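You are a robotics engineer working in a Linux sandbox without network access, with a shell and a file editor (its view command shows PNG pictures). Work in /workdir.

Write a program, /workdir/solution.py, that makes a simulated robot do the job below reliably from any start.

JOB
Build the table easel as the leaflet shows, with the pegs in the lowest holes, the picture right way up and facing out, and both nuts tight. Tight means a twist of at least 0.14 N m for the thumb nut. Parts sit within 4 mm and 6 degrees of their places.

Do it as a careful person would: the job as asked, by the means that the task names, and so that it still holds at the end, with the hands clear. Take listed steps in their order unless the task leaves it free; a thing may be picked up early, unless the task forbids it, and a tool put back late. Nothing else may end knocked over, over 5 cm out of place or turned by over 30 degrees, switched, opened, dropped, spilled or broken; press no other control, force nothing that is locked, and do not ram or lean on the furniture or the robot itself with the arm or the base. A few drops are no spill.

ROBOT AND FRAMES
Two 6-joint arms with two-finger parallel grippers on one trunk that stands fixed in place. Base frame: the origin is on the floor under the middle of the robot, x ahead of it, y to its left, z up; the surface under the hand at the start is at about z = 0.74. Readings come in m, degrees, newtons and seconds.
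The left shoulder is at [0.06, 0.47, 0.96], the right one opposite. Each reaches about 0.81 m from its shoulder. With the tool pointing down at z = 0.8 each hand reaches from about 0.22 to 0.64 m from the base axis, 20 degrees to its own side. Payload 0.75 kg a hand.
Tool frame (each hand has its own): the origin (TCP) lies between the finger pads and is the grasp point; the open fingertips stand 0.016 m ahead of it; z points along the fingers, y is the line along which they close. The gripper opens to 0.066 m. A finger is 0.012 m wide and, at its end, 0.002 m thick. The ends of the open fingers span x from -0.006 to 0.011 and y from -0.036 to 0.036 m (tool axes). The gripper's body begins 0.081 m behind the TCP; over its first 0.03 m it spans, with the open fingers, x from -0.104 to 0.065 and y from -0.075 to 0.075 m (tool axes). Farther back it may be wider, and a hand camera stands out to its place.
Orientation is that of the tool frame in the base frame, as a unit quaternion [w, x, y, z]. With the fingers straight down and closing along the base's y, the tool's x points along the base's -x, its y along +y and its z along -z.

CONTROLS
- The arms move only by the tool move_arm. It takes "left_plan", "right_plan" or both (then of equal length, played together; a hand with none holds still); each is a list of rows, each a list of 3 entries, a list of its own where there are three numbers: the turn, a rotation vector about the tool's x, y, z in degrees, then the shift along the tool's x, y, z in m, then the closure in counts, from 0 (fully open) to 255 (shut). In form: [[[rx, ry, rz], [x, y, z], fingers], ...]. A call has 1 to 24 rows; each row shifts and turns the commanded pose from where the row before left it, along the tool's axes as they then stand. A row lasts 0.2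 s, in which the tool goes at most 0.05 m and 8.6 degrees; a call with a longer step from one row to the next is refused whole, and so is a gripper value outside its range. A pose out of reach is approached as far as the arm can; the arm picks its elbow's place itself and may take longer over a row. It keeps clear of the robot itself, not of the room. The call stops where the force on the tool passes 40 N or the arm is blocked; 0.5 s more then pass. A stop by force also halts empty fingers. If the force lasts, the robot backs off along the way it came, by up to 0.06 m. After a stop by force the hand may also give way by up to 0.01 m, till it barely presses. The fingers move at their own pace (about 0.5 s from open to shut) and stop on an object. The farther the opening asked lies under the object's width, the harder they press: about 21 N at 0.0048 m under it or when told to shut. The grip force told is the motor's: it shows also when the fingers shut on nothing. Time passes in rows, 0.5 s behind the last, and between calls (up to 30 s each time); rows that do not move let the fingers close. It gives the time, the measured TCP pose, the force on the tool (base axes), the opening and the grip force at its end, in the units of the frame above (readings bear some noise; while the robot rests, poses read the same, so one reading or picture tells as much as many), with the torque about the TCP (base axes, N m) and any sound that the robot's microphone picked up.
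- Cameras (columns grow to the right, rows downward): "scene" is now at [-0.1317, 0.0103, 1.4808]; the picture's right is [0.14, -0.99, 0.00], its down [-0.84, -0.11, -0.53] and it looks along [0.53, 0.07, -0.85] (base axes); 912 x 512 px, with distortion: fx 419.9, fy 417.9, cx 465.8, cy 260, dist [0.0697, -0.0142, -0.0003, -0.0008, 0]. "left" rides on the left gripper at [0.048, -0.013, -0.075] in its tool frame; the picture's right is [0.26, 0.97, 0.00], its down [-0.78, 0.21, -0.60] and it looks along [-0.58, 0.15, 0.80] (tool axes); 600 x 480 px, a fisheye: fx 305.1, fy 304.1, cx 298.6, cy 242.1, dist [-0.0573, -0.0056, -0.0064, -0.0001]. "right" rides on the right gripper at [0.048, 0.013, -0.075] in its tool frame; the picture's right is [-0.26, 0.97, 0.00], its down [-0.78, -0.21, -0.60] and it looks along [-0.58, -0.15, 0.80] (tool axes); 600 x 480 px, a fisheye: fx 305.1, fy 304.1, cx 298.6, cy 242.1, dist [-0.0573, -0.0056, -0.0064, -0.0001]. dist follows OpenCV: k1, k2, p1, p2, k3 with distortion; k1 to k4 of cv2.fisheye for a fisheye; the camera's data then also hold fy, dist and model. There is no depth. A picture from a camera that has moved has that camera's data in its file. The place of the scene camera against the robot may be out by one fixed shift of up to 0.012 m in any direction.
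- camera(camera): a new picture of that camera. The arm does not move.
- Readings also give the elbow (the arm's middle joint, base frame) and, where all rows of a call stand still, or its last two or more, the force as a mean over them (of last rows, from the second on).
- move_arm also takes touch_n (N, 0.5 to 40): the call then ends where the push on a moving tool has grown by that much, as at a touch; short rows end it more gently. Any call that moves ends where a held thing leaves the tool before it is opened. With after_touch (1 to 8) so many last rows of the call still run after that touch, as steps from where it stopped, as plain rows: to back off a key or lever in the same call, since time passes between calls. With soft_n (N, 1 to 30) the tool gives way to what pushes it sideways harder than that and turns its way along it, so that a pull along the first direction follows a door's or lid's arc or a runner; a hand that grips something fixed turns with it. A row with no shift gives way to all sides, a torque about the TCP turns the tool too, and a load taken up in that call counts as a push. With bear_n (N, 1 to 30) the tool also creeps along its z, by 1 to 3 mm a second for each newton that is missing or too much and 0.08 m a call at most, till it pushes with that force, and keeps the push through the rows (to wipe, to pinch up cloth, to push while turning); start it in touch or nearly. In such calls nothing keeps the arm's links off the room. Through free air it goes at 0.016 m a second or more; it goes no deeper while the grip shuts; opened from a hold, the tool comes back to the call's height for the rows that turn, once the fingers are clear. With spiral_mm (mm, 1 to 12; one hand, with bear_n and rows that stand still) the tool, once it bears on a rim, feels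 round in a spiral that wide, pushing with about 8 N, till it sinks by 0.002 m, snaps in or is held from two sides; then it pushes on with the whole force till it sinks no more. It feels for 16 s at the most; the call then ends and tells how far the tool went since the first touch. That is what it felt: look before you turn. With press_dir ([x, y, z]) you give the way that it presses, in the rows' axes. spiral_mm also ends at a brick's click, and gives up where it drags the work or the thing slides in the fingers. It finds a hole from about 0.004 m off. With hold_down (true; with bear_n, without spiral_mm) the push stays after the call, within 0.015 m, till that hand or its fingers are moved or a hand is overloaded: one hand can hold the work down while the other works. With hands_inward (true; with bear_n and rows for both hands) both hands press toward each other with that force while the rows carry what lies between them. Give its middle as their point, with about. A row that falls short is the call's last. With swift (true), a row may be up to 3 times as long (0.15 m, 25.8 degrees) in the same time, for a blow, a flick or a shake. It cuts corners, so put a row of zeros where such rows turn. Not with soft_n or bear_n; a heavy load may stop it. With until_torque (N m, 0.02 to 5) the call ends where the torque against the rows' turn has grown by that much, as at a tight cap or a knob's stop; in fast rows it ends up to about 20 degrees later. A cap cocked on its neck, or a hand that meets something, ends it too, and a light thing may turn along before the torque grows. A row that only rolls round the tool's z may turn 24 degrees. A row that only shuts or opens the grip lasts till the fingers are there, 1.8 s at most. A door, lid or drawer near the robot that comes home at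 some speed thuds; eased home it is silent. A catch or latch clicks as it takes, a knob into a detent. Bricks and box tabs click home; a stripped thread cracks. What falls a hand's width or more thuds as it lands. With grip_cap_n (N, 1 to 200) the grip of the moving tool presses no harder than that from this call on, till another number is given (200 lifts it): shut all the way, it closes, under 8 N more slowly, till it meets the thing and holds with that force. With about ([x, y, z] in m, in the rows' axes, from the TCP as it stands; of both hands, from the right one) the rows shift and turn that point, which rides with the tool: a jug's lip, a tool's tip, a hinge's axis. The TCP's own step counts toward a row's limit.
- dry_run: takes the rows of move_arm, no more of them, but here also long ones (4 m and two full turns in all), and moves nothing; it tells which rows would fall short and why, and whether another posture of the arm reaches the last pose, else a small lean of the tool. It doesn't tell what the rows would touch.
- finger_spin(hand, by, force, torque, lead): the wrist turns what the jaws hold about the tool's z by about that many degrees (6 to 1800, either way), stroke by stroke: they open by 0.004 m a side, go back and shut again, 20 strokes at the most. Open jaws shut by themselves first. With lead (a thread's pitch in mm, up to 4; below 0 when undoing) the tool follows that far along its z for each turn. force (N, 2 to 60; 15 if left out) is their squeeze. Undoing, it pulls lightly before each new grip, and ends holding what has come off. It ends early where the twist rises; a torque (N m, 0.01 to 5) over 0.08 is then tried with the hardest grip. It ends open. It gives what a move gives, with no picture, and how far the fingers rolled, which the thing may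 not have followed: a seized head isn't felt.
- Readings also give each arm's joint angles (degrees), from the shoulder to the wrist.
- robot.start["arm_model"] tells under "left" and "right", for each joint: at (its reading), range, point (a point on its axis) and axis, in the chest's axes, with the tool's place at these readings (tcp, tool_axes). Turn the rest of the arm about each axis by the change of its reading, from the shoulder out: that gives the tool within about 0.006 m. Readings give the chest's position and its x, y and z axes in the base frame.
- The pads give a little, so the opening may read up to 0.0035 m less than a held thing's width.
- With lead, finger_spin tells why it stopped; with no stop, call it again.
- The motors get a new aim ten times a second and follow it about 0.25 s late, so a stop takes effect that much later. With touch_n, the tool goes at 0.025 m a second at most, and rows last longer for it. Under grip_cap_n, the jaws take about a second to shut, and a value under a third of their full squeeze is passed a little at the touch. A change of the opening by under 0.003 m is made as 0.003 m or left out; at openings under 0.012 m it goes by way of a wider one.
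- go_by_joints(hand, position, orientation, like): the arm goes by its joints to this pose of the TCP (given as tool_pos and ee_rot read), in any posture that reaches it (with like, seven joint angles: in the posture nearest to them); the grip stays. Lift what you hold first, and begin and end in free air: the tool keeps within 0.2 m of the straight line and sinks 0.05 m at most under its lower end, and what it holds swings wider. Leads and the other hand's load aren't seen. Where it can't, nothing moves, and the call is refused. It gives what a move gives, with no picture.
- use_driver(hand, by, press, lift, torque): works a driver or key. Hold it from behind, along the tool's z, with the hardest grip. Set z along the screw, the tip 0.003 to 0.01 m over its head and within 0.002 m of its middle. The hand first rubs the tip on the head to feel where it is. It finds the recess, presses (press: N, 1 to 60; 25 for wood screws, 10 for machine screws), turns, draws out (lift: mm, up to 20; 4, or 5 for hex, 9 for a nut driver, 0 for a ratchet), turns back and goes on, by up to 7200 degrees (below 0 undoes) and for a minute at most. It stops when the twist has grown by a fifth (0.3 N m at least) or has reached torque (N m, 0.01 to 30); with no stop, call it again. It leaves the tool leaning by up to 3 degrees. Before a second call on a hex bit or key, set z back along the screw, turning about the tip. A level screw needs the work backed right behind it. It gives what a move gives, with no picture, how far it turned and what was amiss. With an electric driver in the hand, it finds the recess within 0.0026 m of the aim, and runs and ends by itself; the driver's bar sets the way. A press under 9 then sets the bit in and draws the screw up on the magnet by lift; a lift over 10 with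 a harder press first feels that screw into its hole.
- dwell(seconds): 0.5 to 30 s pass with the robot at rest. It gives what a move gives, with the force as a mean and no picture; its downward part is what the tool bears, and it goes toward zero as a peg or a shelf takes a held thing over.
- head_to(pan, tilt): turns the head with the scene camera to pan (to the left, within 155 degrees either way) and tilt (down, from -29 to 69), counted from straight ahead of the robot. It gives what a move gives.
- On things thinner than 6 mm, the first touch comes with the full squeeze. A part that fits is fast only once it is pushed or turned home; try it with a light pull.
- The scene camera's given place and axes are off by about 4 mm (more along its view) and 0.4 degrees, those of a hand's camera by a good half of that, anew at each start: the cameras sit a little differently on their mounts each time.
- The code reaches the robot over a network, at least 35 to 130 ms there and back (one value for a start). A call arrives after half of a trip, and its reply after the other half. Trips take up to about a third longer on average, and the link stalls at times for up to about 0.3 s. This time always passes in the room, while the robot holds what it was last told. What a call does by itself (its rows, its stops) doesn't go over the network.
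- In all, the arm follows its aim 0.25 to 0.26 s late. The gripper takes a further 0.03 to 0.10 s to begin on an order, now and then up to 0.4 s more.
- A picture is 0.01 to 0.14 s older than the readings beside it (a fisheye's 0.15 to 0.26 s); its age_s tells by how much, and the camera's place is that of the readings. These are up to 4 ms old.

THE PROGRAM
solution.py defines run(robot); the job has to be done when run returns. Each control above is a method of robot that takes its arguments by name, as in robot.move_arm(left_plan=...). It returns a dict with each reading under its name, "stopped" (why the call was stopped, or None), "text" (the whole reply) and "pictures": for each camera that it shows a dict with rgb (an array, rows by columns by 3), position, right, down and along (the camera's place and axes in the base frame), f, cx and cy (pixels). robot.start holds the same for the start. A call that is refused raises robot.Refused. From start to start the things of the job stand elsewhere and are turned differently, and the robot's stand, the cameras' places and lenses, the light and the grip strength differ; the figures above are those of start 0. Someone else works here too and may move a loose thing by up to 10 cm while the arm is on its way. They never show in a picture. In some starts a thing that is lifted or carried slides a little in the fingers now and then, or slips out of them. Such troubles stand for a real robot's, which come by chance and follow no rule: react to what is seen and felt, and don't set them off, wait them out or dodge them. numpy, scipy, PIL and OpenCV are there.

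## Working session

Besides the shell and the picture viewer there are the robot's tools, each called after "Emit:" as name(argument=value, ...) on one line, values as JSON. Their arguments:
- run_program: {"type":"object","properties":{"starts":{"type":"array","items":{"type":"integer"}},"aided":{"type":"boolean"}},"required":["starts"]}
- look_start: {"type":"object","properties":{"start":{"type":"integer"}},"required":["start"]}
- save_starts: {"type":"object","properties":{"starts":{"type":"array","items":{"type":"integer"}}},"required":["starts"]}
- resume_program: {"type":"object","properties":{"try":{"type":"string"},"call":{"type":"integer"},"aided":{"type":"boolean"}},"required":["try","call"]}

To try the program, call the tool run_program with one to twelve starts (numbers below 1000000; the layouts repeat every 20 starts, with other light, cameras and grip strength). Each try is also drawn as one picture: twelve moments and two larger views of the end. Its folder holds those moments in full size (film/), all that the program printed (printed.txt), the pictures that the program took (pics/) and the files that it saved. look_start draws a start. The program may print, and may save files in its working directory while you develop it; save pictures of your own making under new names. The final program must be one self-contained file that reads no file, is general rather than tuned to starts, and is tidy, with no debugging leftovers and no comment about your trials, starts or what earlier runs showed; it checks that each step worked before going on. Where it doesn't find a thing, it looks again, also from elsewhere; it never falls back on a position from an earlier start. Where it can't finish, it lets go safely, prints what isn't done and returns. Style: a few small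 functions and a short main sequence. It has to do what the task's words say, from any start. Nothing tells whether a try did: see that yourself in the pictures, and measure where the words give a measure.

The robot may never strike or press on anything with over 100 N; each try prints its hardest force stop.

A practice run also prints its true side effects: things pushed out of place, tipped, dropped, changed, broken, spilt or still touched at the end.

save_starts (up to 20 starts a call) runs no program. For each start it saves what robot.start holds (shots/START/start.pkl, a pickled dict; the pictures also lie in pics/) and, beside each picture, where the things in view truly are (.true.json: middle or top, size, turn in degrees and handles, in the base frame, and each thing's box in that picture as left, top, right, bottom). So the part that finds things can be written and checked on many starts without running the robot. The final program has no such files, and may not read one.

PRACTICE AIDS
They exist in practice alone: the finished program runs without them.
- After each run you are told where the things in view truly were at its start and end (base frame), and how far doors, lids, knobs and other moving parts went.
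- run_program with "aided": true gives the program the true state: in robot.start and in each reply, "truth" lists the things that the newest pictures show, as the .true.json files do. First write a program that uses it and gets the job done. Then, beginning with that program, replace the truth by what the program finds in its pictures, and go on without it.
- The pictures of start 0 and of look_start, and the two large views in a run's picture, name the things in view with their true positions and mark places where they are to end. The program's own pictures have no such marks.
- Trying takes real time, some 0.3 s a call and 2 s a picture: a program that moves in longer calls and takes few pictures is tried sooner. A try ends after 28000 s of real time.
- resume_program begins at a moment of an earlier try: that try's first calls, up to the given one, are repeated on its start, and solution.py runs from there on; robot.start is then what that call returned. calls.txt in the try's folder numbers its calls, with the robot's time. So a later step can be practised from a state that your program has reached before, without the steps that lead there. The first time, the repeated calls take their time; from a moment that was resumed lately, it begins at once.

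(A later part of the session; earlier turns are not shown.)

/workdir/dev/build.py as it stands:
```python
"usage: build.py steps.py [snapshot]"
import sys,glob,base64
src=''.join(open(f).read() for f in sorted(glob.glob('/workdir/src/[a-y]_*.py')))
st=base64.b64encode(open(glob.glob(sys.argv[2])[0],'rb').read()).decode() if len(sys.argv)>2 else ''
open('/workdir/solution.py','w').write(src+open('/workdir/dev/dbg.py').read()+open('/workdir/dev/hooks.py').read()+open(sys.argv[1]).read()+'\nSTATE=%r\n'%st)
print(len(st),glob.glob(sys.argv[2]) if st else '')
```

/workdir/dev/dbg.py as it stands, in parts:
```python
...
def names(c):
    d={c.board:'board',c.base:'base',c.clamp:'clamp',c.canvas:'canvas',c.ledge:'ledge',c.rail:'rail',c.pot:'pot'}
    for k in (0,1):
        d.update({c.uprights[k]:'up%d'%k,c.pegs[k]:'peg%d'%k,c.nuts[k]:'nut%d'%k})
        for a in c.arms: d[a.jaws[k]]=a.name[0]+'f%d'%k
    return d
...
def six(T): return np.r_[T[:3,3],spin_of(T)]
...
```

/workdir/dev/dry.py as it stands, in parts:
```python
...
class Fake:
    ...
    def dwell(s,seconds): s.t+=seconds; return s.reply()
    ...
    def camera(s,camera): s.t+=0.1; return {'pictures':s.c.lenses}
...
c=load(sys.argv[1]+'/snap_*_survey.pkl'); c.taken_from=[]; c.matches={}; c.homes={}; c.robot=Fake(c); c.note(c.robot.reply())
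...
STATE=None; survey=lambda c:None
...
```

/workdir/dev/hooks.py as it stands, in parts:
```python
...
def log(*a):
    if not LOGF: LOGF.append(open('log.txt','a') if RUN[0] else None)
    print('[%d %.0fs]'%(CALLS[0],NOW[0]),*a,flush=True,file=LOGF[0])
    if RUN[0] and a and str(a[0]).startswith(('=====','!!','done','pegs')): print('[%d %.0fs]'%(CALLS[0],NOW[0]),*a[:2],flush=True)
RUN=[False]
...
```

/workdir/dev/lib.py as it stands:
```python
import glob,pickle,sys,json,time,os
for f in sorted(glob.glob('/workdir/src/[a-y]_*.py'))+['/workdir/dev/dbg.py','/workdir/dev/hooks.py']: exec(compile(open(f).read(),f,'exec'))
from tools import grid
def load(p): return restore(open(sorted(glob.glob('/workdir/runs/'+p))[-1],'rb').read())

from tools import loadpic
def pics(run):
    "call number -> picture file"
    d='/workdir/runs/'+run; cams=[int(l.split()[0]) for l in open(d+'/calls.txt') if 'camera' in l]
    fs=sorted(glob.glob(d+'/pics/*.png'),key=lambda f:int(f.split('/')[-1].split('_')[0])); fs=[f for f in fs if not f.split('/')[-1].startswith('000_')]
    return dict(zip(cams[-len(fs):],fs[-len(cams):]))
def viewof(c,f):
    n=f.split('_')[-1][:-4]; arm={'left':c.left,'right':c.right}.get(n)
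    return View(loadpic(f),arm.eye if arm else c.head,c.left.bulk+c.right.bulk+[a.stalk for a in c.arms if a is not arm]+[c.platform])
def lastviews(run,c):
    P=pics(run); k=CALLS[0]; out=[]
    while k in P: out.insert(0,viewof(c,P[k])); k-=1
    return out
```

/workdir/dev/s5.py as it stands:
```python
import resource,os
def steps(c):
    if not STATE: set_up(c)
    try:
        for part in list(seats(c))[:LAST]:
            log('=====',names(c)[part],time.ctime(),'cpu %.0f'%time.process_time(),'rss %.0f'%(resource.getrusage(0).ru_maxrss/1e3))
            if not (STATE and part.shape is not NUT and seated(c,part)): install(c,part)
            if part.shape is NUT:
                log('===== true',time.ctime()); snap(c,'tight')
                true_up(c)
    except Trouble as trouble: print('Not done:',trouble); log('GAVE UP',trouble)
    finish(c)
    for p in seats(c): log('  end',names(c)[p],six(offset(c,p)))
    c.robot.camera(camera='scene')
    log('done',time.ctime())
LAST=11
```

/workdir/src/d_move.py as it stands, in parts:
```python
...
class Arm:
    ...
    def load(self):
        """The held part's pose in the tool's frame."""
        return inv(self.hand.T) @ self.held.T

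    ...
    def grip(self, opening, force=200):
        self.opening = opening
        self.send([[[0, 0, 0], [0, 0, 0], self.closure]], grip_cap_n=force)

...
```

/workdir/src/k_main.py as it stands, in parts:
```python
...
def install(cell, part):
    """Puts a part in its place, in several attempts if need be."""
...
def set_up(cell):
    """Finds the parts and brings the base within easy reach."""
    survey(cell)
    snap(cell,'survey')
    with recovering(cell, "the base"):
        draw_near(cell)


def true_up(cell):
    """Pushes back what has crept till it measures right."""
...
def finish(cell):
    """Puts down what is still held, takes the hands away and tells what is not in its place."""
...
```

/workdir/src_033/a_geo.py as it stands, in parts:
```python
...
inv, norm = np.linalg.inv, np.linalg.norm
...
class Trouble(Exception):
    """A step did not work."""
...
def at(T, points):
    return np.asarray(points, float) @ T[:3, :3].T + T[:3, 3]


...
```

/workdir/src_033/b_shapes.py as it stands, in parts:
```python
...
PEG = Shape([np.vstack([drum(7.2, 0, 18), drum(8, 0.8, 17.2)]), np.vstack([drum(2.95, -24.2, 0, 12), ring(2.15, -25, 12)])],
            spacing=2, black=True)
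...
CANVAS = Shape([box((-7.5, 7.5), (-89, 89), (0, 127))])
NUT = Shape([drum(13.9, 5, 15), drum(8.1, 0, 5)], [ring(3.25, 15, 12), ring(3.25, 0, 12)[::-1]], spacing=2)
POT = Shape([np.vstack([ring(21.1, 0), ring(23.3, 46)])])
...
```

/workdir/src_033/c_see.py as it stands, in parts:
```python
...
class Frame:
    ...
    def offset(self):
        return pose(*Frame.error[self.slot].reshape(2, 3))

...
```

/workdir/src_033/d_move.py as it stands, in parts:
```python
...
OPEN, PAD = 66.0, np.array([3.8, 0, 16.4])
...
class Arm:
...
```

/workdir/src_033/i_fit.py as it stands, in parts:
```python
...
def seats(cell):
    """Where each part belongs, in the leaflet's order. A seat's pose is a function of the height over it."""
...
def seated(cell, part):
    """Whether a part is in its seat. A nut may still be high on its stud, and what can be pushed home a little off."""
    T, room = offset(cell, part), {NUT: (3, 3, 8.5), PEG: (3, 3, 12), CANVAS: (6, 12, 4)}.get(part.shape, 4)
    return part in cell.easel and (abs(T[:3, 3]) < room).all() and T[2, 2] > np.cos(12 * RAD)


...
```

View /workdir/v/a.png

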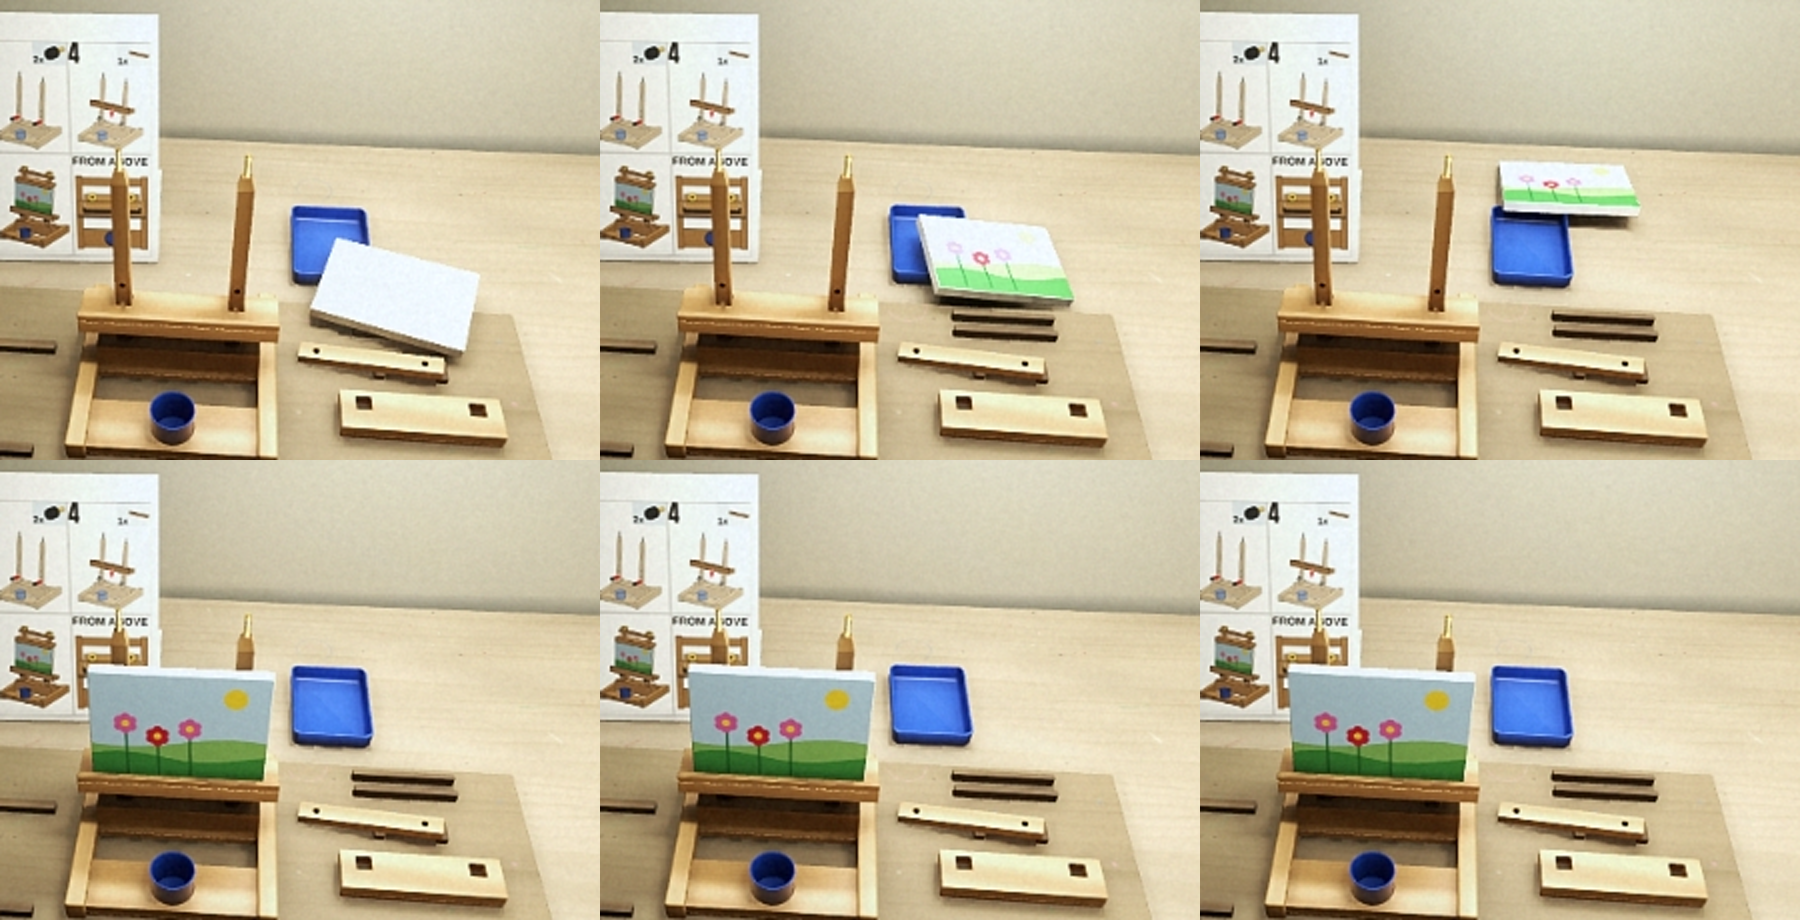

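```bash
cd /workdir/dev; export OMP_NUM_THREADS=1; cat > s22.py <<'E'
import resource,os
def arm_drop(c,target,row):
    send0,travel0=Arm.send,Arm.travel; st={'in':False,'n':0}
    def travel(a,goal):
        if a.held is target: st['in']=st['n']==0; st['n']-=1
        try: travel0(a,goal)
        finally: st['in']=False
    def send(a,rows,**o):
        if st['in']:
            st['in']=False; send0(a,rows[:row],**o); log('===== drop',names(c)[target],six(inv(c.board.T)@target.T),row,'of',len(rows))
            a.grip(min(OPEN,a.width+10)); a.grip(0); c.robot.dwell(seconds=1); r=c.robot.camera(camera='scene')
            log('truth',' | '.join('%s %s %s'%(t['name'].split()[-1],at(inv(c.board.T),np.array(t['centre'])*1000).round(),t.get('tilt')) for t in r.get('truth',[])))
            raise Trouble('it slipped')
        send0(a,rows,**o)
    Arm.send,Arm.travel=send,travel
def steps(c):
    global tighten,true_up
    aided='truth' in c.robot.start
    if not STATE: set_up(c)
    if aided:
        r=np.random.default_rng(int(abs(c.lenses['scene']['f'])*1000)%99991)
        for p in seats(c):
            row=int(r.integers(4,13))
            if r.random()<{POT:.4,PEG:.4,CANVAS:1}.get(p.shape,.65) and not (STATE and seated(c,p)): arm_drop(c,p,row)
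        tighten=true_up=lambda *a:0
    try:
        for part in list(seats(c)):
            log('=====',names(c)[part],time.ctime(),'cpu %.0f'%time.process_time(),'rss %.0f'%(resource.getrusage(0).ru_maxrss/1e3))
            if not (STATE and part.shape is not NUT and seated(c,part)): install(c,part)
            if part.shape is NUT: true_up(c)
    except Trouble as trouble: print('Not done:',trouble); log('GAVE UP',trouble)
    finish(c)
    for p in seats(c): log('  end',names(c)[p],six(offset(c,p)))
    c.robot.camera(camera='scene')
    log('done',time.ctime())
E
sed -i "s/if RUN\[0\] and a and str(a\[0\]).startswith(('=====','!!','done','pegs'))/if RUN[0] and a and str(a[0]).startswith(('===== drop','done'))/" dbg.py
python build.py s22.py; python - <<'E'
import pickle
st=pickle.load(open('/workdir/shots/3/start.pkl','rb')); print([k for k in st], st['pictures']['scene']['f'])
E
cat dry.py | head -40
```

```text
0 
['stopped', 'text', 't', 'left_tool_pos', 'left_ee_rot', 'left_contact_force', 'left_wrist_torque', 'left_grip_width', 'left_grip_force', 'left_joint angles', 'left_elbow', 'right_tool_pos', 'right_ee_rot', 'right_contact_force', 'right_wrist_torque', 'right_grip_width', 'right_grip_force', 'right_joint angles', 'right_elbow', 'chest position', 'chest axes', 'head pan, tilt', 'pictures', 'arm_model'] 301.6
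"kinematic dry run from a survey snapshot: dry.py RUN"
exec(open("lib.py").read())
import inspect,traceback
class Fake:
    class Refused(Exception): pass
    def __init__(s,c):
        s.c=c; s.aim={a.name:chain(a.mount,a.q)[-1] for a in c.arms}; s.w={a.name:a.width for a in c.arms}; s.t=0; s.tq=np.zeros(3); s.last=None
    def reply(s):
        r={'stopped':None,'text':'','t':s.t}
        for a in s.c.arms:
            q=inverse(inv(a.mount)@s.aim[a.name]); 
            if q is None: q=a.q
            q=q-a.lead(q,np.zeros(6))+a.trim[0]
            r[a.name+'_joint angles']=list(np.insert(q*np.where([1,0,0,1,0,1],-a.side,1),2,0)); r[a.name+'_tool_pos']=chain(a.mount,q)[-1][:3,3]/1000
            r[a.name+'_grip_width']=s.w[a.name]/1000; r[a.name+'_wrist_torque']=s.tq.copy(); r[a.name+'_contact_force']=[0,0,0]
        s.last=r; NOW[0]=s.t; CALLS[0]+=1
        return r
    def move_arm(s,left_plan=None,right_plan=None,**k):
        n='left' if left_plan else 'right'; rows=left_plan or right_plan; assert len(rows)<=24
        st={f.function:f.frame.f_locals for f in inspect.stack(0)}
        for sp,sh,cl in rows:
            assert norm(sp)<=8.6 and norm(sh)<=0.05
            s.aim[n]=s.aim[n]@pose(np.multiply(sh,1000),sp)
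        s.t+=0.2*len(rows)+0.6
        if 'grip' in st:
            s.t+=0.6
            if cl<255: s.w[n]=66*(1-cl/255); s.tq=np.zeros(3)
            elif 'pick' in st: s.w[n]=st['pick']['grasp'].width-1.5
            elif 'regrip' in st: s.w[n]=26
            elif 'draw_near' in st: s.w[n]=39
            elif 'enter' not in st: s.w[n]=0
        elif 'stroke' in st and 'regrip' not in st and 'follow' in st:
            nut=st['stroke']['nut']; h=offset(s.c,nut)[2,3]; nut.nominal=nut.nominal@pose(-Z*min(h,len(st['follow']['poses'])*7.5/360))
            if h<0.01: s.w[n]+=0.7
        return s.reply()
    def dwell(s,seconds): s.t+=seconds; return s.reply()
    def go_by_joints(s,hand,position,orientation,like):
        w,x,y,z=orientation; s.aim[hand]=pose(np.multiply(position,1000),Rotation.from_quat([x,y,z,w]).as_rotvec()/RAD); return s.reply()
    def camera(s,camera): s.t+=0.1; return {'pictures':s.c.lenses}
def fit(views,bodies,scene): return {b:(0.9,100) for b in bodies}
```

Emit:
run_program(starts=[41,42,43,44,45,47,50,52], aided=true)

```text
start 41: the program ran to its end; ended at 3317 s after 1015 calls; force stops 0; side effects: none; picture: runs/039_start41/film.png
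truly, at the start (base frame, m): easel upright middle [0.378, 0.115, 0.769], turned -90.0 degrees; ledge peg middle [0.428, 0.293, 0.777], turned -90.0 degrees; easel upright middle [0.378, 0.165, 0.769], turned -90.0 degrees; ledge peg middle [0.428, 0.237, 0.777], turned -90.0 degrees; canvas ledge middle [0.293, -0.315, 0.761], turned -90.0 degrees; flower canvas middle [0.514, -0.315, 0.812], turned -90.0 degrees; canvas clamp bar middle [0.377, -0.315, 0.762], turned -90.0 degrees; easel head rail middle [0.449, -0.315, 0.764], turned -90.0 degrees; blue dipper pot middle [0.494, 0.347, 0.772], turned -179.0 degrees; thumb nut middle [0.269, 0.249, 0.756], turned 131.0 degrees; thumb nut middle [0.345, 0.314, 0.756], turned -112.0 degrees; easel base middle [0.419, -0.05, 0.776], turned -90.0 degrees; easel work board middle [0.389, -0.05, 0.764], turned -90.0 degrees; easel leaflet middle [0.682, 0.245, 0.873], turned -95.0 degrees; blue tray middle [0.649, -0.235, 0.752], turned -90.0 degrees
truly, at the end (base frame, m): easel upright middle [0.359, 0.044, 0.787], turned -43.0 degrees; ledge peg middle [0.428, 0.293, 0.777], turned -90.0 degrees; easel upright middle [0.451, -0.11, 0.897], turned 0.0 degrees; ledge peg middle [0.428, 0.237, 0.777], turned -90.0 degrees; canvas ledge middle [0.293, -0.315, 0.761], turned -90.0 degrees; flower canvas middle [0.514, -0.315, 0.812], turned -90.0 degrees; canvas clamp bar middle [0.377, -0.315, 0.762], turned -90.0 degrees; easel head rail middle [0.449, -0.315, 0.764], turned -90.0 degrees; blue dipper pot middle [0.339, -0.051, 0.779], turned 107.0 degrees; thumb nut middle [0.269, 0.249, 0.756], turned 131.0 degrees; thumb nut middle [0.345, 0.314, 0.756], turned -112.0 degrees; painted red t-shirt middle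 [0.377, -0.666, 0.772], its own corners (two of the hem, then the upper outer ends) [[0.298, -0.67, 0.741], [0.37, -0.662, 0.741], [0.426, -0.764, 0.741], [0.322, -0.589, 0.741]], the middle of its top edge [0.461, -0.688, 0.745], 21% lying open
[78 198s] ===== pot
[94 226s] ===== drop pot
Trouble with the pot: it slipped.
[160 323s] ===== up0
[180 358s] ===== drop up0
Trouble with an upright: it slipped.
Trouble with an upright: it does not sit right.
Trouble with an upright: it does not sit right.
[401 835s] ===== up1
Trouble with an upright: it is not to be found.
Trouble with an upright: it is not to be found.
Trouble with an upright: it is not to be found.
Trouble with an upright: it is not to be found.
Trouble with an upright: it is not to be found.
Trouble with an upright: it is not to be found.
Trouble with an upright: it is not to be found.
Trouble with an upright: it is not to be found.
Trouble with an upright: it is not to be found.
Trouble with an upright: it is not to be found.
Trouble with an upright: it is not to be found.
Trouble with an upright: it is not to be found.
Not done: an upright could not be put in
Not done: an upright is not in its place.
Not done: a peg is not in its place.
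Not done: a peg is not in its place.
Not done: the ledge is not in its place.
Not done: the canvas is not in its place.
Not done: the clamp bar is not in its place.
Not done: the head rail is not in its place.
Not done: a thumb nut is not in its place.
Not done: a thumb nut is not in its place.
[1015 3316s] done Mon Dec 28 23:06:01 2026

start 42: the program ran to its end; ended at 1864 s after 623 calls; force stops 0; side effects: none; picture: runs/039_start42/film.png
truly, at the start (base frame, m): easel upright middle [0.328, 0.115, 0.769], turned -90.0 degrees; ledge peg middle [0.378, 0.293, 0.777], turned -90.0 degrees; easel upright middle [0.328, 0.165, 0.769], turned -90.0 degrees; ledge peg middle [0.378, 0.237, 0.777], turned -90.0 degrees; canvas ledge middle [0.243, -0.315, 0.761], turned -90.0 degrees; flower canvas middle [0.464, -0.315, 0.812], turned -90.0 degrees; canvas clamp bar middle [0.327, -0.315, 0.762], turned -90.0 degrees; easel head rail middle [0.399, -0.315, 0.764], turned -90.0 degrees; blue dipper pot middle [0.467, 0.301, 0.772], turned 24.0 degrees; thumb nut middle [0.311, 0.225, 0.756], turned 127.0 degrees; thumb nut middle [0.326, 0.302, 0.756], turned 162.0 degrees; easel base middle [0.369, -0.05, 0.776], turned -90.0 degrees; easel work board middle [0.339, -0.05, 0.764], turned -90.0 degrees; easel leaflet middle [0.63, 0.222, 0.873], turned -94.0 degrees; blue tray middle [0.599, -0.235, 0.752], turned -90.0 degrees
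truly, at the end (base frame, m): easel upright middle [0.4, -0.11, 0.897], turned -90.0 degrees; ledge peg middle [0.378, 0.293, 0.777], turned -90.0 degrees; easel upright middle [0.391, 0.144, 0.773], turned -155.0 degrees; ledge peg middle [0.378, 0.237, 0.777], turned -90.0 degrees; canvas ledge middle [0.243, -0.315, 0.761], turned -90.0 degrees; flower canvas middle [0.464, -0.315, 0.812], turned -90.0 degrees; canvas clamp bar middle [0.327, -0.315, 0.762], turned -90.0 degrees; easel head rail middle [0.399, -0.315, 0.764], turned -90.0 degrees; blue dipper pot middle [0.288, -0.051, 0.779], turned -95.0 degrees; thumb nut middle [0.311, 0.225, 0.756], turned 127.0 degrees; thumb nut middle [0.326, 0.302, 0.756], turned 162.0 degrees; painted red t-shirt middle [0.327, -0.666, 0.772], its own corners (two of the hem, then the upper outer ends) [[0.248, -0.67, 0.741], [0.32, -0.662, 0.741], [0.376, -0.764, 0.741], [0.272, -0.589, 0.741]], the middle of its top edge [0.411, -0.688, 0.745], 21% lying open
[74 198s] ===== pot
[125 266s] ===== up0
[146 301s] ===== drop up0
[147 302s] !! None
Trouble with an upright: it slipped.
[247 459s] ===== up1
[268 496s] ===== drop up1
Trouble with an upright: it slipped.
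Trouble with an upright: it is not to be found.
Trouble with an upright: it is not to be found.
Trouble with an upright: it is not to be found.
Trouble with an upright: it is not to be found.
Trouble with an upright: no grasp serves.
Trouble with an upright: no grasp serves.
Trouble with an upright: no grasp serves.
Trouble with an upright: no grasp serves.
Trouble with an upright: no grasp serves.
Trouble with an upright: it is not to be found.
Trouble with an upright: it is not to be found.
Not done: an upright could not be put in
Not done: an upright is not in its place.
Not done: a peg is not in its place.
Not done: a peg is not in its place.
Not done: the ledge is not in its place.
Not done: the canvas is not in its place.
Not done: the clamp bar is not in its place.
Not done: the head rail is not in its place.
Not done: a thumb nut is not in its place.
Not done: a thumb nut is not in its place.
[623 1864s] done Mon Dec 28 22:40:28 2026

start 43: the program ran to its end; ended at 2133 s after 987 calls; force stops 0; side effects: none; picture: runs/039_start43/film.png
truly, at the start (base frame, m): easel upright middle [0.428, 0.115, 0.769], turned -90.0 degrees; ledge peg middle [0.478, 0.293, 0.777], turned -90.0 degrees; easel upright middle [0.428, 0.165, 0.769], turned -90.0 degrees; ledge peg middle [0.478, 0.237, 0.777], turned -90.0 degrees; canvas ledge middle [0.312, -0.313, 0.761], turned 93.0 degrees; flower canvas middle [0.564, -0.315, 0.812], turned -90.0 degrees; canvas clamp bar middle [0.427, -0.315, 0.762], turned -90.0 degrees; easel head rail middle [0.499, -0.315, 0.764], turned -90.0 degrees; blue dipper pot middle [0.435, 0.367, 0.768], turned -60.0 degrees; thumb nut middle [0.311, 0.259, 0.756], turned 78.0 degrees; thumb nut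 middle [0.358, 0.36, 0.751], turned 43.0 degrees; easel base middle [0.469, -0.05, 0.776], turned -90.0 degrees; easel work board middle [0.439, -0.05, 0.764], turned -90.0 degrees
truly, at the end (base frame, m): easel upright middle [0.449, -0.024, 0.773], turned 98.0 degrees; ledge peg middle [0.477, 0.293, 0.776], turned -87.0 degrees; easel upright middle [0.478, 0.394, 0.754], turned -46.0 degrees; ledge peg middle [0.477, 0.237, 0.776], turned -87.0 degrees; canvas ledge middle [0.312, -0.313, 0.761], turned 93.0 degrees; flower canvas middle [0.564, -0.315, 0.812], turned -90.0 degrees; canvas clamp bar middle [0.428, -0.315, 0.762], turned -90.0 degrees; easel head rail middle [0.499, -0.315, 0.764], turned -90.0 degrees; blue dipper pot middle [0.545, -0.044, 0.779], turned -37.0 degrees; thumb nut middle [0.311, 0.259, 0.756], turned 78.0 degrees; thumb nut middle [0.358, 0.361, 0.751], turned 44.0 degrees; painted red t-shirt middle [0.427, -0.666, 0.772], its own corners (two of the hem, then the upper outer ends) [[0.348, -0.67, 0.741], [0.42, -0.662, 0.741], [0.476, -0.764, 0.741], [0.372, -0.589, 0.741]], the middle of its top edge [0.511, -0.688, 0.745], 21% lying open
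[103 247s] ===== pot
[155 323s] ===== up0
[178 360s] ===== drop up0
[179 361s] !! None
Trouble with an upright: it slipped.
Trouble with an upright: it is not to be found.
Trouble with an upright: it is not to be found.
Trouble with an upright: it binds.
Trouble with an upright: it has turned in the fingers.
Trouble with an upright: it has turned in the fingers.
Trouble with an upright: it pushes the easel along.
Trouble with an upright: the base is not where it was.
Trouble with an upright: it has to be laid elsewhere first.
Trouble with an upright: no grasp serves.
Trouble with an upright: it has to be laid elsewhere first.
Trouble with an upright: no grasp serves.
Not done: an upright could not be put in
Not done: an upright is not in its place.
Not done: an upright is not in its place.
Not done: a peg is not in its place.
Not done: a peg is not in its place.
Not done: the ledge is not in its place.
Not done: the canvas is not in its place.
Not done: the clamp bar is not in its place.
Not done: the head rail is not in its place.
Not done: a thumb nut is not in its place.
Not done: a thumb nut is not in its place.
[987 2133s] done Mon Dec 28 22:48:09 2026

start 44: the program ran to its end; ended at 2126 s after 1319 calls; force stops 0; side effects: easel upright0 on the floor; easel upright1 on the floor; easel upright1 is still touched; picture: runs/039_start44/film.png
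truly, at the start (base frame, m): easel upright middle [0.428, 0.165, 0.769], turned -90.0 degrees; ledge peg middle [0.478, 0.343, 0.777], turned -90.0 degrees; easel upright middle [0.428, 0.215, 0.769], turned -90.0 degrees; ledge peg middle [0.478, 0.287, 0.777], turned -90.0 degrees; canvas ledge middle [0.343, -0.265, 0.761], turned -90.0 degrees; flower canvas middle [0.564, -0.265, 0.812], turned -90.0 degrees; canvas clamp bar middle [0.427, -0.265, 0.762], turned -90.0 degrees; easel head rail middle [0.499, -0.265, 0.764], turned -90.0 degrees; blue dipper pot middle [0.555, 0.362, 0.772], turned 139.0 degrees; thumb nut middle [0.421, 0.281, 0.756], turned 63.0 degrees; thumb nut middle [0.399, 0.387, 0.756], turned 0.0 degrees; easel base middle [0.469, 0.0, 0.776], turned -90.0 degrees; easel work board middle [0.439, 0.0, 0.764], turned -90.0 degrees; easel leaflet middle [0.744, 0.301, 0.873], turned -84.0 degrees
truly, at the end (base frame, m): ledge peg middle [0.475, 0.343, 0.776], turned -87.0 degrees; easel upright middle [0.022, -0.2, 0.094], turned 15.0 degrees; ledge peg middle [0.475, 0.287, 0.776], turned -87.0 degrees; canvas ledge middle [0.342, -0.265, 0.761], turned -90.0 degrees; flower canvas middle [0.563, -0.265, 0.812], turned -90.0 degrees; canvas clamp bar middle [0.426, -0.265, 0.762], turned -90.0 degrees; easel head rail middle [0.498, -0.265, 0.764], turned -90.0 degrees; blue dipper pot middle [0.309, 0.009, 0.779], turned 44.0 degrees; thumb nut middle [0.42, 0.281, 0.756], turned 63.0 degrees; thumb nut middle [0.398, 0.387, 0.756], turned 0.0 degrees; painted red t-shirt middle [0.427, -0.616, 0.772], its own corners (two of the hem, then the upper outer ends) [[0.348, -0.62, 0.741], [0.42, -0.612, 0.741], [0.476, -0.714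, 0.741], [0.372, -0.539, 0.741]], the middle of its top edge [0.511, -0.638, 0.745], 21% lying open
[71 190s] ===== pot
[118 254s] ===== up0
[138 287s] ===== drop up0
Trouble with an upright: it slipped.
Trouble with an upright: it binds.
Trouble with an upright: it is not where it was.
Trouble with an upright: it is not where it was.
Trouble with an upright: it binds.
Trouble with an upright: it binds.
Trouble with an upright: it binds.
Trouble with an upright: it binds.
[847 1530s] !! None
Trouble with an upright: it is not where it was.
Trouble with an upright: it does not go in.
Trouble with an upright: it has turned in the fingers.
Trouble with an upright: it binds.
Not done: an upright could not be put in
[1312 2116s] !! None
Not done: an upright is not in its place.
Not done: an upright is not in its place.
Not done: a peg is not in its place.
Not done: a peg is not in its place.
Not done: the ledge is not in its place.
Not done: the canvas is not in its place.
Not done: the clamp bar is not in its place.
Not done: the head rail is not in its place.
Not done: a thumb nut is not in its place.
Not done: a thumb nut is not in its place.
[1318 2125s] done Mon Dec 28 22:52:44 2026

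start 45: the program ran to its end; ended at 2086 s after 723 calls; force stops 1, the hardest at 46 N; side effects: none; picture: runs/039_start45/film.png
truly, at the start (base frame, m): easel upright middle [0.478, 0.115, 0.769], turned -90.0 degrees; ledge peg middle [0.528, 0.293, 0.777], turned -90.0 degrees; easel upright middle [0.478, 0.165, 0.769], turned -90.0 degrees; ledge peg middle [0.528, 0.237, 0.777], turned -90.0 degrees; canvas ledge middle [0.393, -0.315, 0.761], turned -90.0 degrees; flower canvas middle [0.614, -0.315, 0.812], turned -90.0 degrees; canvas clamp bar middle [0.477, -0.315, 0.762], turned -90.0 degrees; easel head rail middle [0.549, -0.315, 0.764], turned -90.0 degrees; blue dipper pot middle [0.563, 0.367, 0.768], turned 116.0 degrees; thumb nut middle [0.361, 0.212, 0.756], turned 100.0 degrees; thumb nut middle [0.472, 0.294, 0.756], turned -156.0 degrees; easel base middle [0.519, -0.05, 0.776], turned -90.0 degrees; easel work board middle [0.489, -0.05, 0.764], turned -90.0 degrees
truly, at the end (base frame, m): easel upright middle [0.525, -0.084, 0.897], turned -90.0 degrees; ledge peg middle [0.528, 0.292, 0.776], turned -85.0 degrees; easel upright middle [0.599, 0.16, 0.763], turned -121.0 degrees; ledge peg middle [0.528, 0.236, 0.776], turned -85.0 degrees; canvas ledge middle [0.393, -0.315, 0.761], turned -90.0 degrees; flower canvas middle [0.614, -0.315, 0.812], turned -90.0 degrees; canvas clamp bar middle [0.477, -0.315, 0.762], turned -90.0 degrees; easel head rail middle [0.549, -0.315, 0.764], turned -90.0 degrees; blue dipper pot middle [0.413, -0.024, 0.779], turned 48.0 degrees; thumb nut middle [0.361, 0.212, 0.756], turned 100.0 degrees; thumb nut middle [0.472, 0.294, 0.756], turned -156.0 degrees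; painted red t-shirt middle [0.477, -0.666, 0.772], its own corners (two of the hem, then the upper outer ends) [[0.398, -0.67, 0.741], [0.47, -0.662, 0.741], [0.526, -0.764, 0.741], [0.422, -0.589, 0.741]], the middle of its top edge [0.561, -0.688, 0.745], 21% lying open
[104 244s] ===== pot
[125 281s] ===== drop pot
Trouble with the pot: it slipped.
[193 385s] ===== up0
[285 523s] ===== up1
[306 559s] ===== drop up1
[307 561s] !! None
Trouble with an upright: it slipped.
Trouble with an upright: it is not to be found.
Trouble with an upright: it is not to be found.
Trouble with an upright: the fingers missed it.
Trouble with an upright: it is not to be found.
Trouble with an upright: it is not to be found.
Trouble with an upright: it is not where it was.
Trouble with an upright: the fingers do not get at it.
[587 1605s] !! stopped in row 1 (left hand): the force on the tool passed its limit at 46 N (the readings are from after the stop); the commanded pose is now the measured one
Trouble with an upright: no grasp serves.
Trouble with an upright: no grasp serves.
Trouble with an upright: it is not to be found.
Trouble with an upright: it is not to be found.
Not done: an upright could not be put in
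Not done: an upright is not in its place.
Not done: a peg is not in its place.
Not done: a peg is not in its place.
Not done: the ledge is not in its place.
Not done: the canvas is not in its place.
Not done: the clamp bar is not in its place.
Not done: the head rail is not in its place.
Not done: a thumb nut is not in its place.
Not done: a thumb nut is not in its place.
[723 2086s] done Mon Dec 28 22:42:24 2026

start 47: the program ran to its end; ended at 2291 s after 708 calls; force stops 0; side effects: none; picture: runs/039_start47/film.png
truly, at the start (base frame, m): easel upright middle [0.478, 0.115, 0.769], turned -90.0 degrees; ledge peg middle [0.528, 0.293, 0.777], turned -90.0 degrees; easel upright middle [0.478, 0.165, 0.769], turned -90.0 degrees; ledge peg middle [0.528, 0.237, 0.777], turned -90.0 degrees; canvas ledge middle [0.393, -0.315, 0.761], turned -90.0 degrees; flower canvas middle [0.614, -0.315, 0.812], turned -90.0 degrees; canvas clamp bar middle [0.477, -0.315, 0.762], turned -90.0 degrees; easel head rail middle [0.557, -0.256, 0.762], turned 76.0 degrees; blue dipper pot middle [0.595, 0.224, 0.772], turned 82.0 degrees; thumb nut middle [0.359, 0.269, 0.756], turned -147.0 degrees; thumb nut middle [0.395, 0.32, 0.756], turned 148.0 degrees; easel base middle [0.519, -0.05, 0.776], turned -90.0 degrees; easel work board middle [0.489, -0.05, 0.764], turned -90.0 degrees
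truly, at the end (base frame, m): easel upright middle [0.523, -0.082, 0.897], turned -90.0 degrees; ledge peg middle [0.528, 0.293, 0.777], turned -90.0 degrees; easel upright middle [0.491, 0.137, 0.776], turned -143.0 degrees; ledge peg middle [0.528, 0.237, 0.777], turned -90.0 degrees; canvas ledge middle [0.393, -0.315, 0.761], turned -90.0 degrees; flower canvas middle [0.614, -0.315, 0.812], turned -90.0 degrees; canvas clamp bar middle [0.477, -0.315, 0.762], turned -90.0 degrees; easel head rail middle [0.557, -0.256, 0.762], turned 76.0 degrees; blue dipper pot middle [0.413, -0.023, 0.779], turned 41.0 degrees; thumb nut middle [0.359, 0.269, 0.756], turned -147.0 degrees; thumb nut middle [0.395, 0.32, 0.756], turned 148.0 degrees; painted red t-shirt middle [0.477, -0.666, 0.772], its own corners (two of the hem, then the upper outer ends) [[0.398, -0.67, 0.741], [0.47, -0.662, 0.741], [0.526, -0.764, 0.741], [0.422, -0.589, 0.741]], the middle of its top edge [0.561, -0.688, 0.745], 21% lying open
[97 228s] ===== pot
[146 300s] ===== up0
[169 338s] ===== drop up0
Trouble with an upright: it slipped.
[282 509s] ===== up1
[303 546s] ===== drop up1
Trouble with an upright: it slipped.
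Trouble with an upright: it is not to be found.
Trouble with an upright: it is not to be found.
Trouble with an upright: it is not to be found.
Trouble with an upright: it is not to be found.
Trouble with an upright: it is not to be found.
Trouble with an upright: it is not to be found.
Trouble with an upright: the fingers missed it.
Trouble with an upright: it is not to be found.
Trouble with an upright: it is not to be found.
Trouble with an upright: it is not to be found.
Trouble with an upright: it is not to be found.
Not done: an upright could not be put in
Not done: an upright is not in its place.
Not done: a peg is not in its place.
Not done: a peg is not in its place.
Not done: the ledge is not in its place.
Not done: the canvas is not in its place.
Not done: the clamp bar is not in its place.
Not done: the head rail is not in its place.
Not done: a thumb nut is not in its place.
Not done: a thumb nut is not in its place.
[708 2291s] done Mon Dec 28 22:49:20 2026

start 50: the program ran to its end; ended at 4305 s after 1950 calls; force stops 0; side effects: none; picture: runs/039_start50/film.png
truly, at the start (base frame, m): easel upright middle [0.378, 0.215, 0.769], turned -90.0 degrees; ledge peg middle [0.428, 0.393, 0.777], turned -90.0 degrees; easel upright middle [0.378, 0.265, 0.769], turned -90.0 degrees; ledge peg middle [0.428, 0.337, 0.777], turned -90.0 degrees; canvas ledge middle [0.293, -0.215, 0.761], turned -90.0 degrees; flower canvas middle [0.514, -0.215, 0.812], turned -90.0 degrees; canvas clamp bar middle [0.377, -0.215, 0.762], turned -90.0 degrees; easel head rail middle [0.452, -0.168, 0.763], turned 81.0 degrees; blue dipper pot middle [0.519, 0.387, 0.772], turned 41.0 degrees; thumb nut middle [0.258, 0.373, 0.756], turned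 131.0 degrees; thumb nut middle [0.317, 0.44, 0.756], turned -170.0 degrees; easel base middle [0.419, 0.05, 0.776], turned -90.0 degrees; easel work board middle [0.389, 0.05, 0.764], turned -90.0 degrees; blue tray middle [0.649, -0.135, 0.752], turned -90.0 degrees; easel leaflet middle [0.694, 0.304, 0.873], turned -87.0 degrees
truly, at the end (base frame, m): easel upright middle [0.398, 0.083, 0.897], turned -109.0 degrees; easel upright middle [0.359, -0.03, 0.897], turned -109.0 degrees; canvas ledge middle [0.361, 0.033, 0.85], turned -109.0 degrees; flower canvas middle [0.528, 0.019, 0.771], turned 147.0 degrees; canvas clamp bar middle [0.377, -0.215, 0.762], turned -89.0 degrees; easel head rail middle [0.45, -0.176, 0.764], turned 97.0 degrees; blue dipper pot middle [0.273, 0.063, 0.779], turned -99.0 degrees; thumb nut middle [0.257, 0.373, 0.756], turned 131.0 degrees; thumb nut middle [0.316, 0.44, 0.756], turned -170.0 degrees; painted red t-shirt middle [0.377, -0.566, 0.772], its own corners (two of the hem, then the upper outer ends) [[0.298, -0.57, 0.741], [0.37, -0.562, 0.741], [0.426, -0.664, 0.741], [0.322, -0.489, 0.741]], the middle of its top edge [0.461, -0.588, 0.745], 21% lying open; fabric paint middle [0.374, -0.86, 0.831], turned -90.0 degrees
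[69 189s] ===== pot
[117 254s] ===== up0
[136 285s] ===== drop up0
Trouble with an upright: it slipped.
Trouble with an upright: it binds.
Trouble with an upright: it binds.
Trouble with an upright: it binds.
Trouble with an upright: it binds.
Trouble with an upright: it binds.
Trouble with an upright: it has turned in the fingers.
Trouble with an upright: it is not where it was.
Trouble with an upright: it is not where it was.
Trouble with an upright: it is not where it was.
[1070 1806s] ===== up1
[1133 1903s] ===== peg0
Trouble with a peg: it pushes the easel along.
[1278 2095s] ===== peg1
[1299 2136s] ===== drop peg1
Trouble with a peg: it slipped.
[1404 2283s] ===== ledge
[1425 2336s] ===== drop ledge
Trouble with the ledge: it slipped.
[1544 2551s] ===== canvas
[1564 2592s] ===== drop canvas
[1565 2593s] !! None
[1566 2594s] !! None
Trouble with the canvas: it slipped.
Trouble with the canvas: it is not to be found.
Trouble with the canvas: it is not to be found.
Trouble with the canvas: it is not to be found.
Trouble with the canvas: it is not to be found.
Trouble with the canvas: it is not to be found.
Trouble with the canvas: it is not to be found.
Trouble with the canvas: it is not to be found.
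Trouble with the canvas: it is not to be found.
Trouble with the canvas: it is not to be found.
Trouble with the canvas: it is not to be found.
Trouble with the canvas: it is not to be found.
Not done: the canvas could not be put in
Not done: a peg is not in its place.
Not done: the canvas is not in its place.
Not done: the clamp bar is not in its place.
Not done: the head rail is not in its place.
Not done: a thumb nut is not in its place.
Not done: a thumb nut is not in its place.
[1950 4305s] done Mon Dec 28 23:39:28 2026

start 52: the program ran to its end; ended at 2227 s after 1231 calls; force stops 0; side effects: none; picture: runs/039_start52/film.png
truly, at the start (base frame, m): easel upright middle [0.478, 0.165, 0.769], turned -90.0 degrees; ledge peg middle [0.528, 0.343, 0.777], turned -90.0 degrees; easel upright middle [0.478, 0.215, 0.769], turned -90.0 degrees; ledge peg middle [0.528, 0.287, 0.777], turned -90.0 degrees; canvas ledge middle [0.361, -0.217, 0.761], turned -92.0 degrees; flower canvas middle [0.614, -0.265, 0.812], turned -90.0 degrees; canvas clamp bar middle [0.477, -0.265, 0.762], turned -90.0 degrees; easel head rail middle [0.538, -0.222, 0.764], turned 90.0 degrees; blue dipper pot middle [0.574, 0.393, 0.772], turned -16.0 degrees; thumb nut middle [0.503, 0.261, 0.756], turned 141.0 degrees; thumb nut middle [0.438, 0.317, 0.756], turned 31.0 degrees; easel base middle [0.519, 0.0, 0.776], turned -90.0 degrees; easel work board middle [0.489, 0.0, 0.764], turned -90.0 degrees
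truly, at the end (base frame, m): easel upright middle [0.554, -0.061, 0.898], turned -90.0 degrees; ledge peg middle [0.537, 0.059, 0.83], turned -71.0 degrees; easel upright middle [0.553, 0.059, 0.898], turned 91.0 degrees; ledge peg middle [0.539, -0.061, 0.83], turned -89.0 degrees; canvas ledge middle [0.536, -0.001, 0.85], turned -89.0 degrees; flower canvas middle [0.826, -0.317, 0.76], turned -100.0 degrees; canvas clamp bar middle [0.477, -0.265, 0.762], turned -90.0 degrees; easel head rail middle [0.538, -0.222, 0.764], turned 89.0 degrees; blue dipper pot middle [0.442, -0.002, 0.779], turned 30.0 degrees; thumb nut middle [0.51, 0.26, 0.76], turned 132.0 degrees; thumb nut middle [0.438, 0.317, 0.756], turned 31.0 degrees; painted red t-shirt middle [0.477, -0.616, 0.772], its own corners (two of the hem, then the upper outer ends) [[0.398, -0.62, 0.741], [0.47, -0.612, 0.741], [0.526, -0.714, 0.741], [0.422, -0.539, 0.741]], the middle of its top edge [0.561, -0.638, 0.745], 21% lying open
e
Trouble with the pot: it slipped.
[173 357s] ===== up0
[197 400s] ===== drop up0
Trouble with an upright: it slipped.
[302 576s] ===== up1
[320 612s] ===== drop up1
Trouble with an upright: it slipped.
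[401 737s] ===== peg0
[423 781s] ===== drop peg0
Trouble with a peg: it slipped.
Trouble with a peg: it has turned in the fingers.
[632 1113s] ===== peg1
Trouble with a peg: a thing beside it has been moved.
[739 1283s] ===== ledge
[759 1335s] ===== drop ledge
Trouble with the ledge: it slipped.
[889 1578s] ===== canvas
[914 1630s] ===== drop canvas
[915 1631s] !! None
Trouble with the canvas: it slipped.
[948 1698s] !! stopped in row 1 (right hand): the held thing left the tool; the commanded pose is now the measured one
Trouble with the canvas: the right arm fell short: stopped in row 1 (right hand): the held thing left the tool; the commanded pose is now the measured one.
[986 1751s] !! stopped in row 3 (right hand): the held thing left the tool; the commanded pose is now the measured one
Trouble with the canvas: the right arm fell short: stopped in row 3 (right hand): the held thing left the tool; the commanded pose is now the measured one.
[1023 1822s] !! stopped in row 3 (right hand): the held thing left the tool; the commanded pose is now the measured one
Trouble with the canvas: the right arm fell short: stopped in row 3 (right hand): the held thing left the tool; the commanded pose is now the measured one.
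Trouble with the canvas: the right arm does not reach.
[1063 1902s] !! stopped in row 1 (right hand): the held thing left the tool; the commanded pose is now the measured one
Trouble with the canvas: the left arm fell short: stopped in row 1 (right hand): the held thing left the tool; the commanded pose is now the measured one.
Trouble with the canvas: the right arm does not reach.
Trouble with the canvas: it is not where it was.
[1111 2002s] !! stopped (right hand): the held thing left the tool; the commanded pose is now the measured one
Trouble with the canvas: it is not where it was.
Trouble with the canvas: the fingers do not get at it.
Trouble with the canvas: the fingers do not get at it.
Trouble with the canvas: the fingers do not get at it.
Not done: the canvas could not be put in
Not done: the canvas is not in its place.
Not done: the clamp bar is not in its place.
Not done: the head rail is not in its place.
Not done: a thumb nut is not in its place.
Not done: a thumb nut is not in its place.
[1231 2227s] done Mon Dec 28 22:40:28 2026
```

```bash
cd /workdir; cp solution_033.py solution.py; ls; wc -l src/*.py solution.py; ls runs | tail -20
```

```text
dev
layouts.txt
pics
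runs
shots
solution.py
solution_033.py
src
src_033
src_ctx10
src_ctx11
src_ctx7
src_ctx9
start0
v
   105 src/a_geo.py
    96 src/b_shapes.py
   250 src/c_see.py
   261 src/d_move.py
   111 src/e_world.py
   149 src/f_find.py
   152 src/g_plan.py
   189 src/h_hand.py
   220 src/i_fit.py
   192 src/j_nut.py
   156 src/k_main.py
  1816 solution.py
  3697 total
033_start71
033_start75
033_start77
033_start80
033_start88
033_start93
033_start94
034_start30
035_start30
036_start30
037_start30
038_start30
039_start41
039_start42
039_start43
039_start44
039_start45
039_start47
039_start50
039_start52
```

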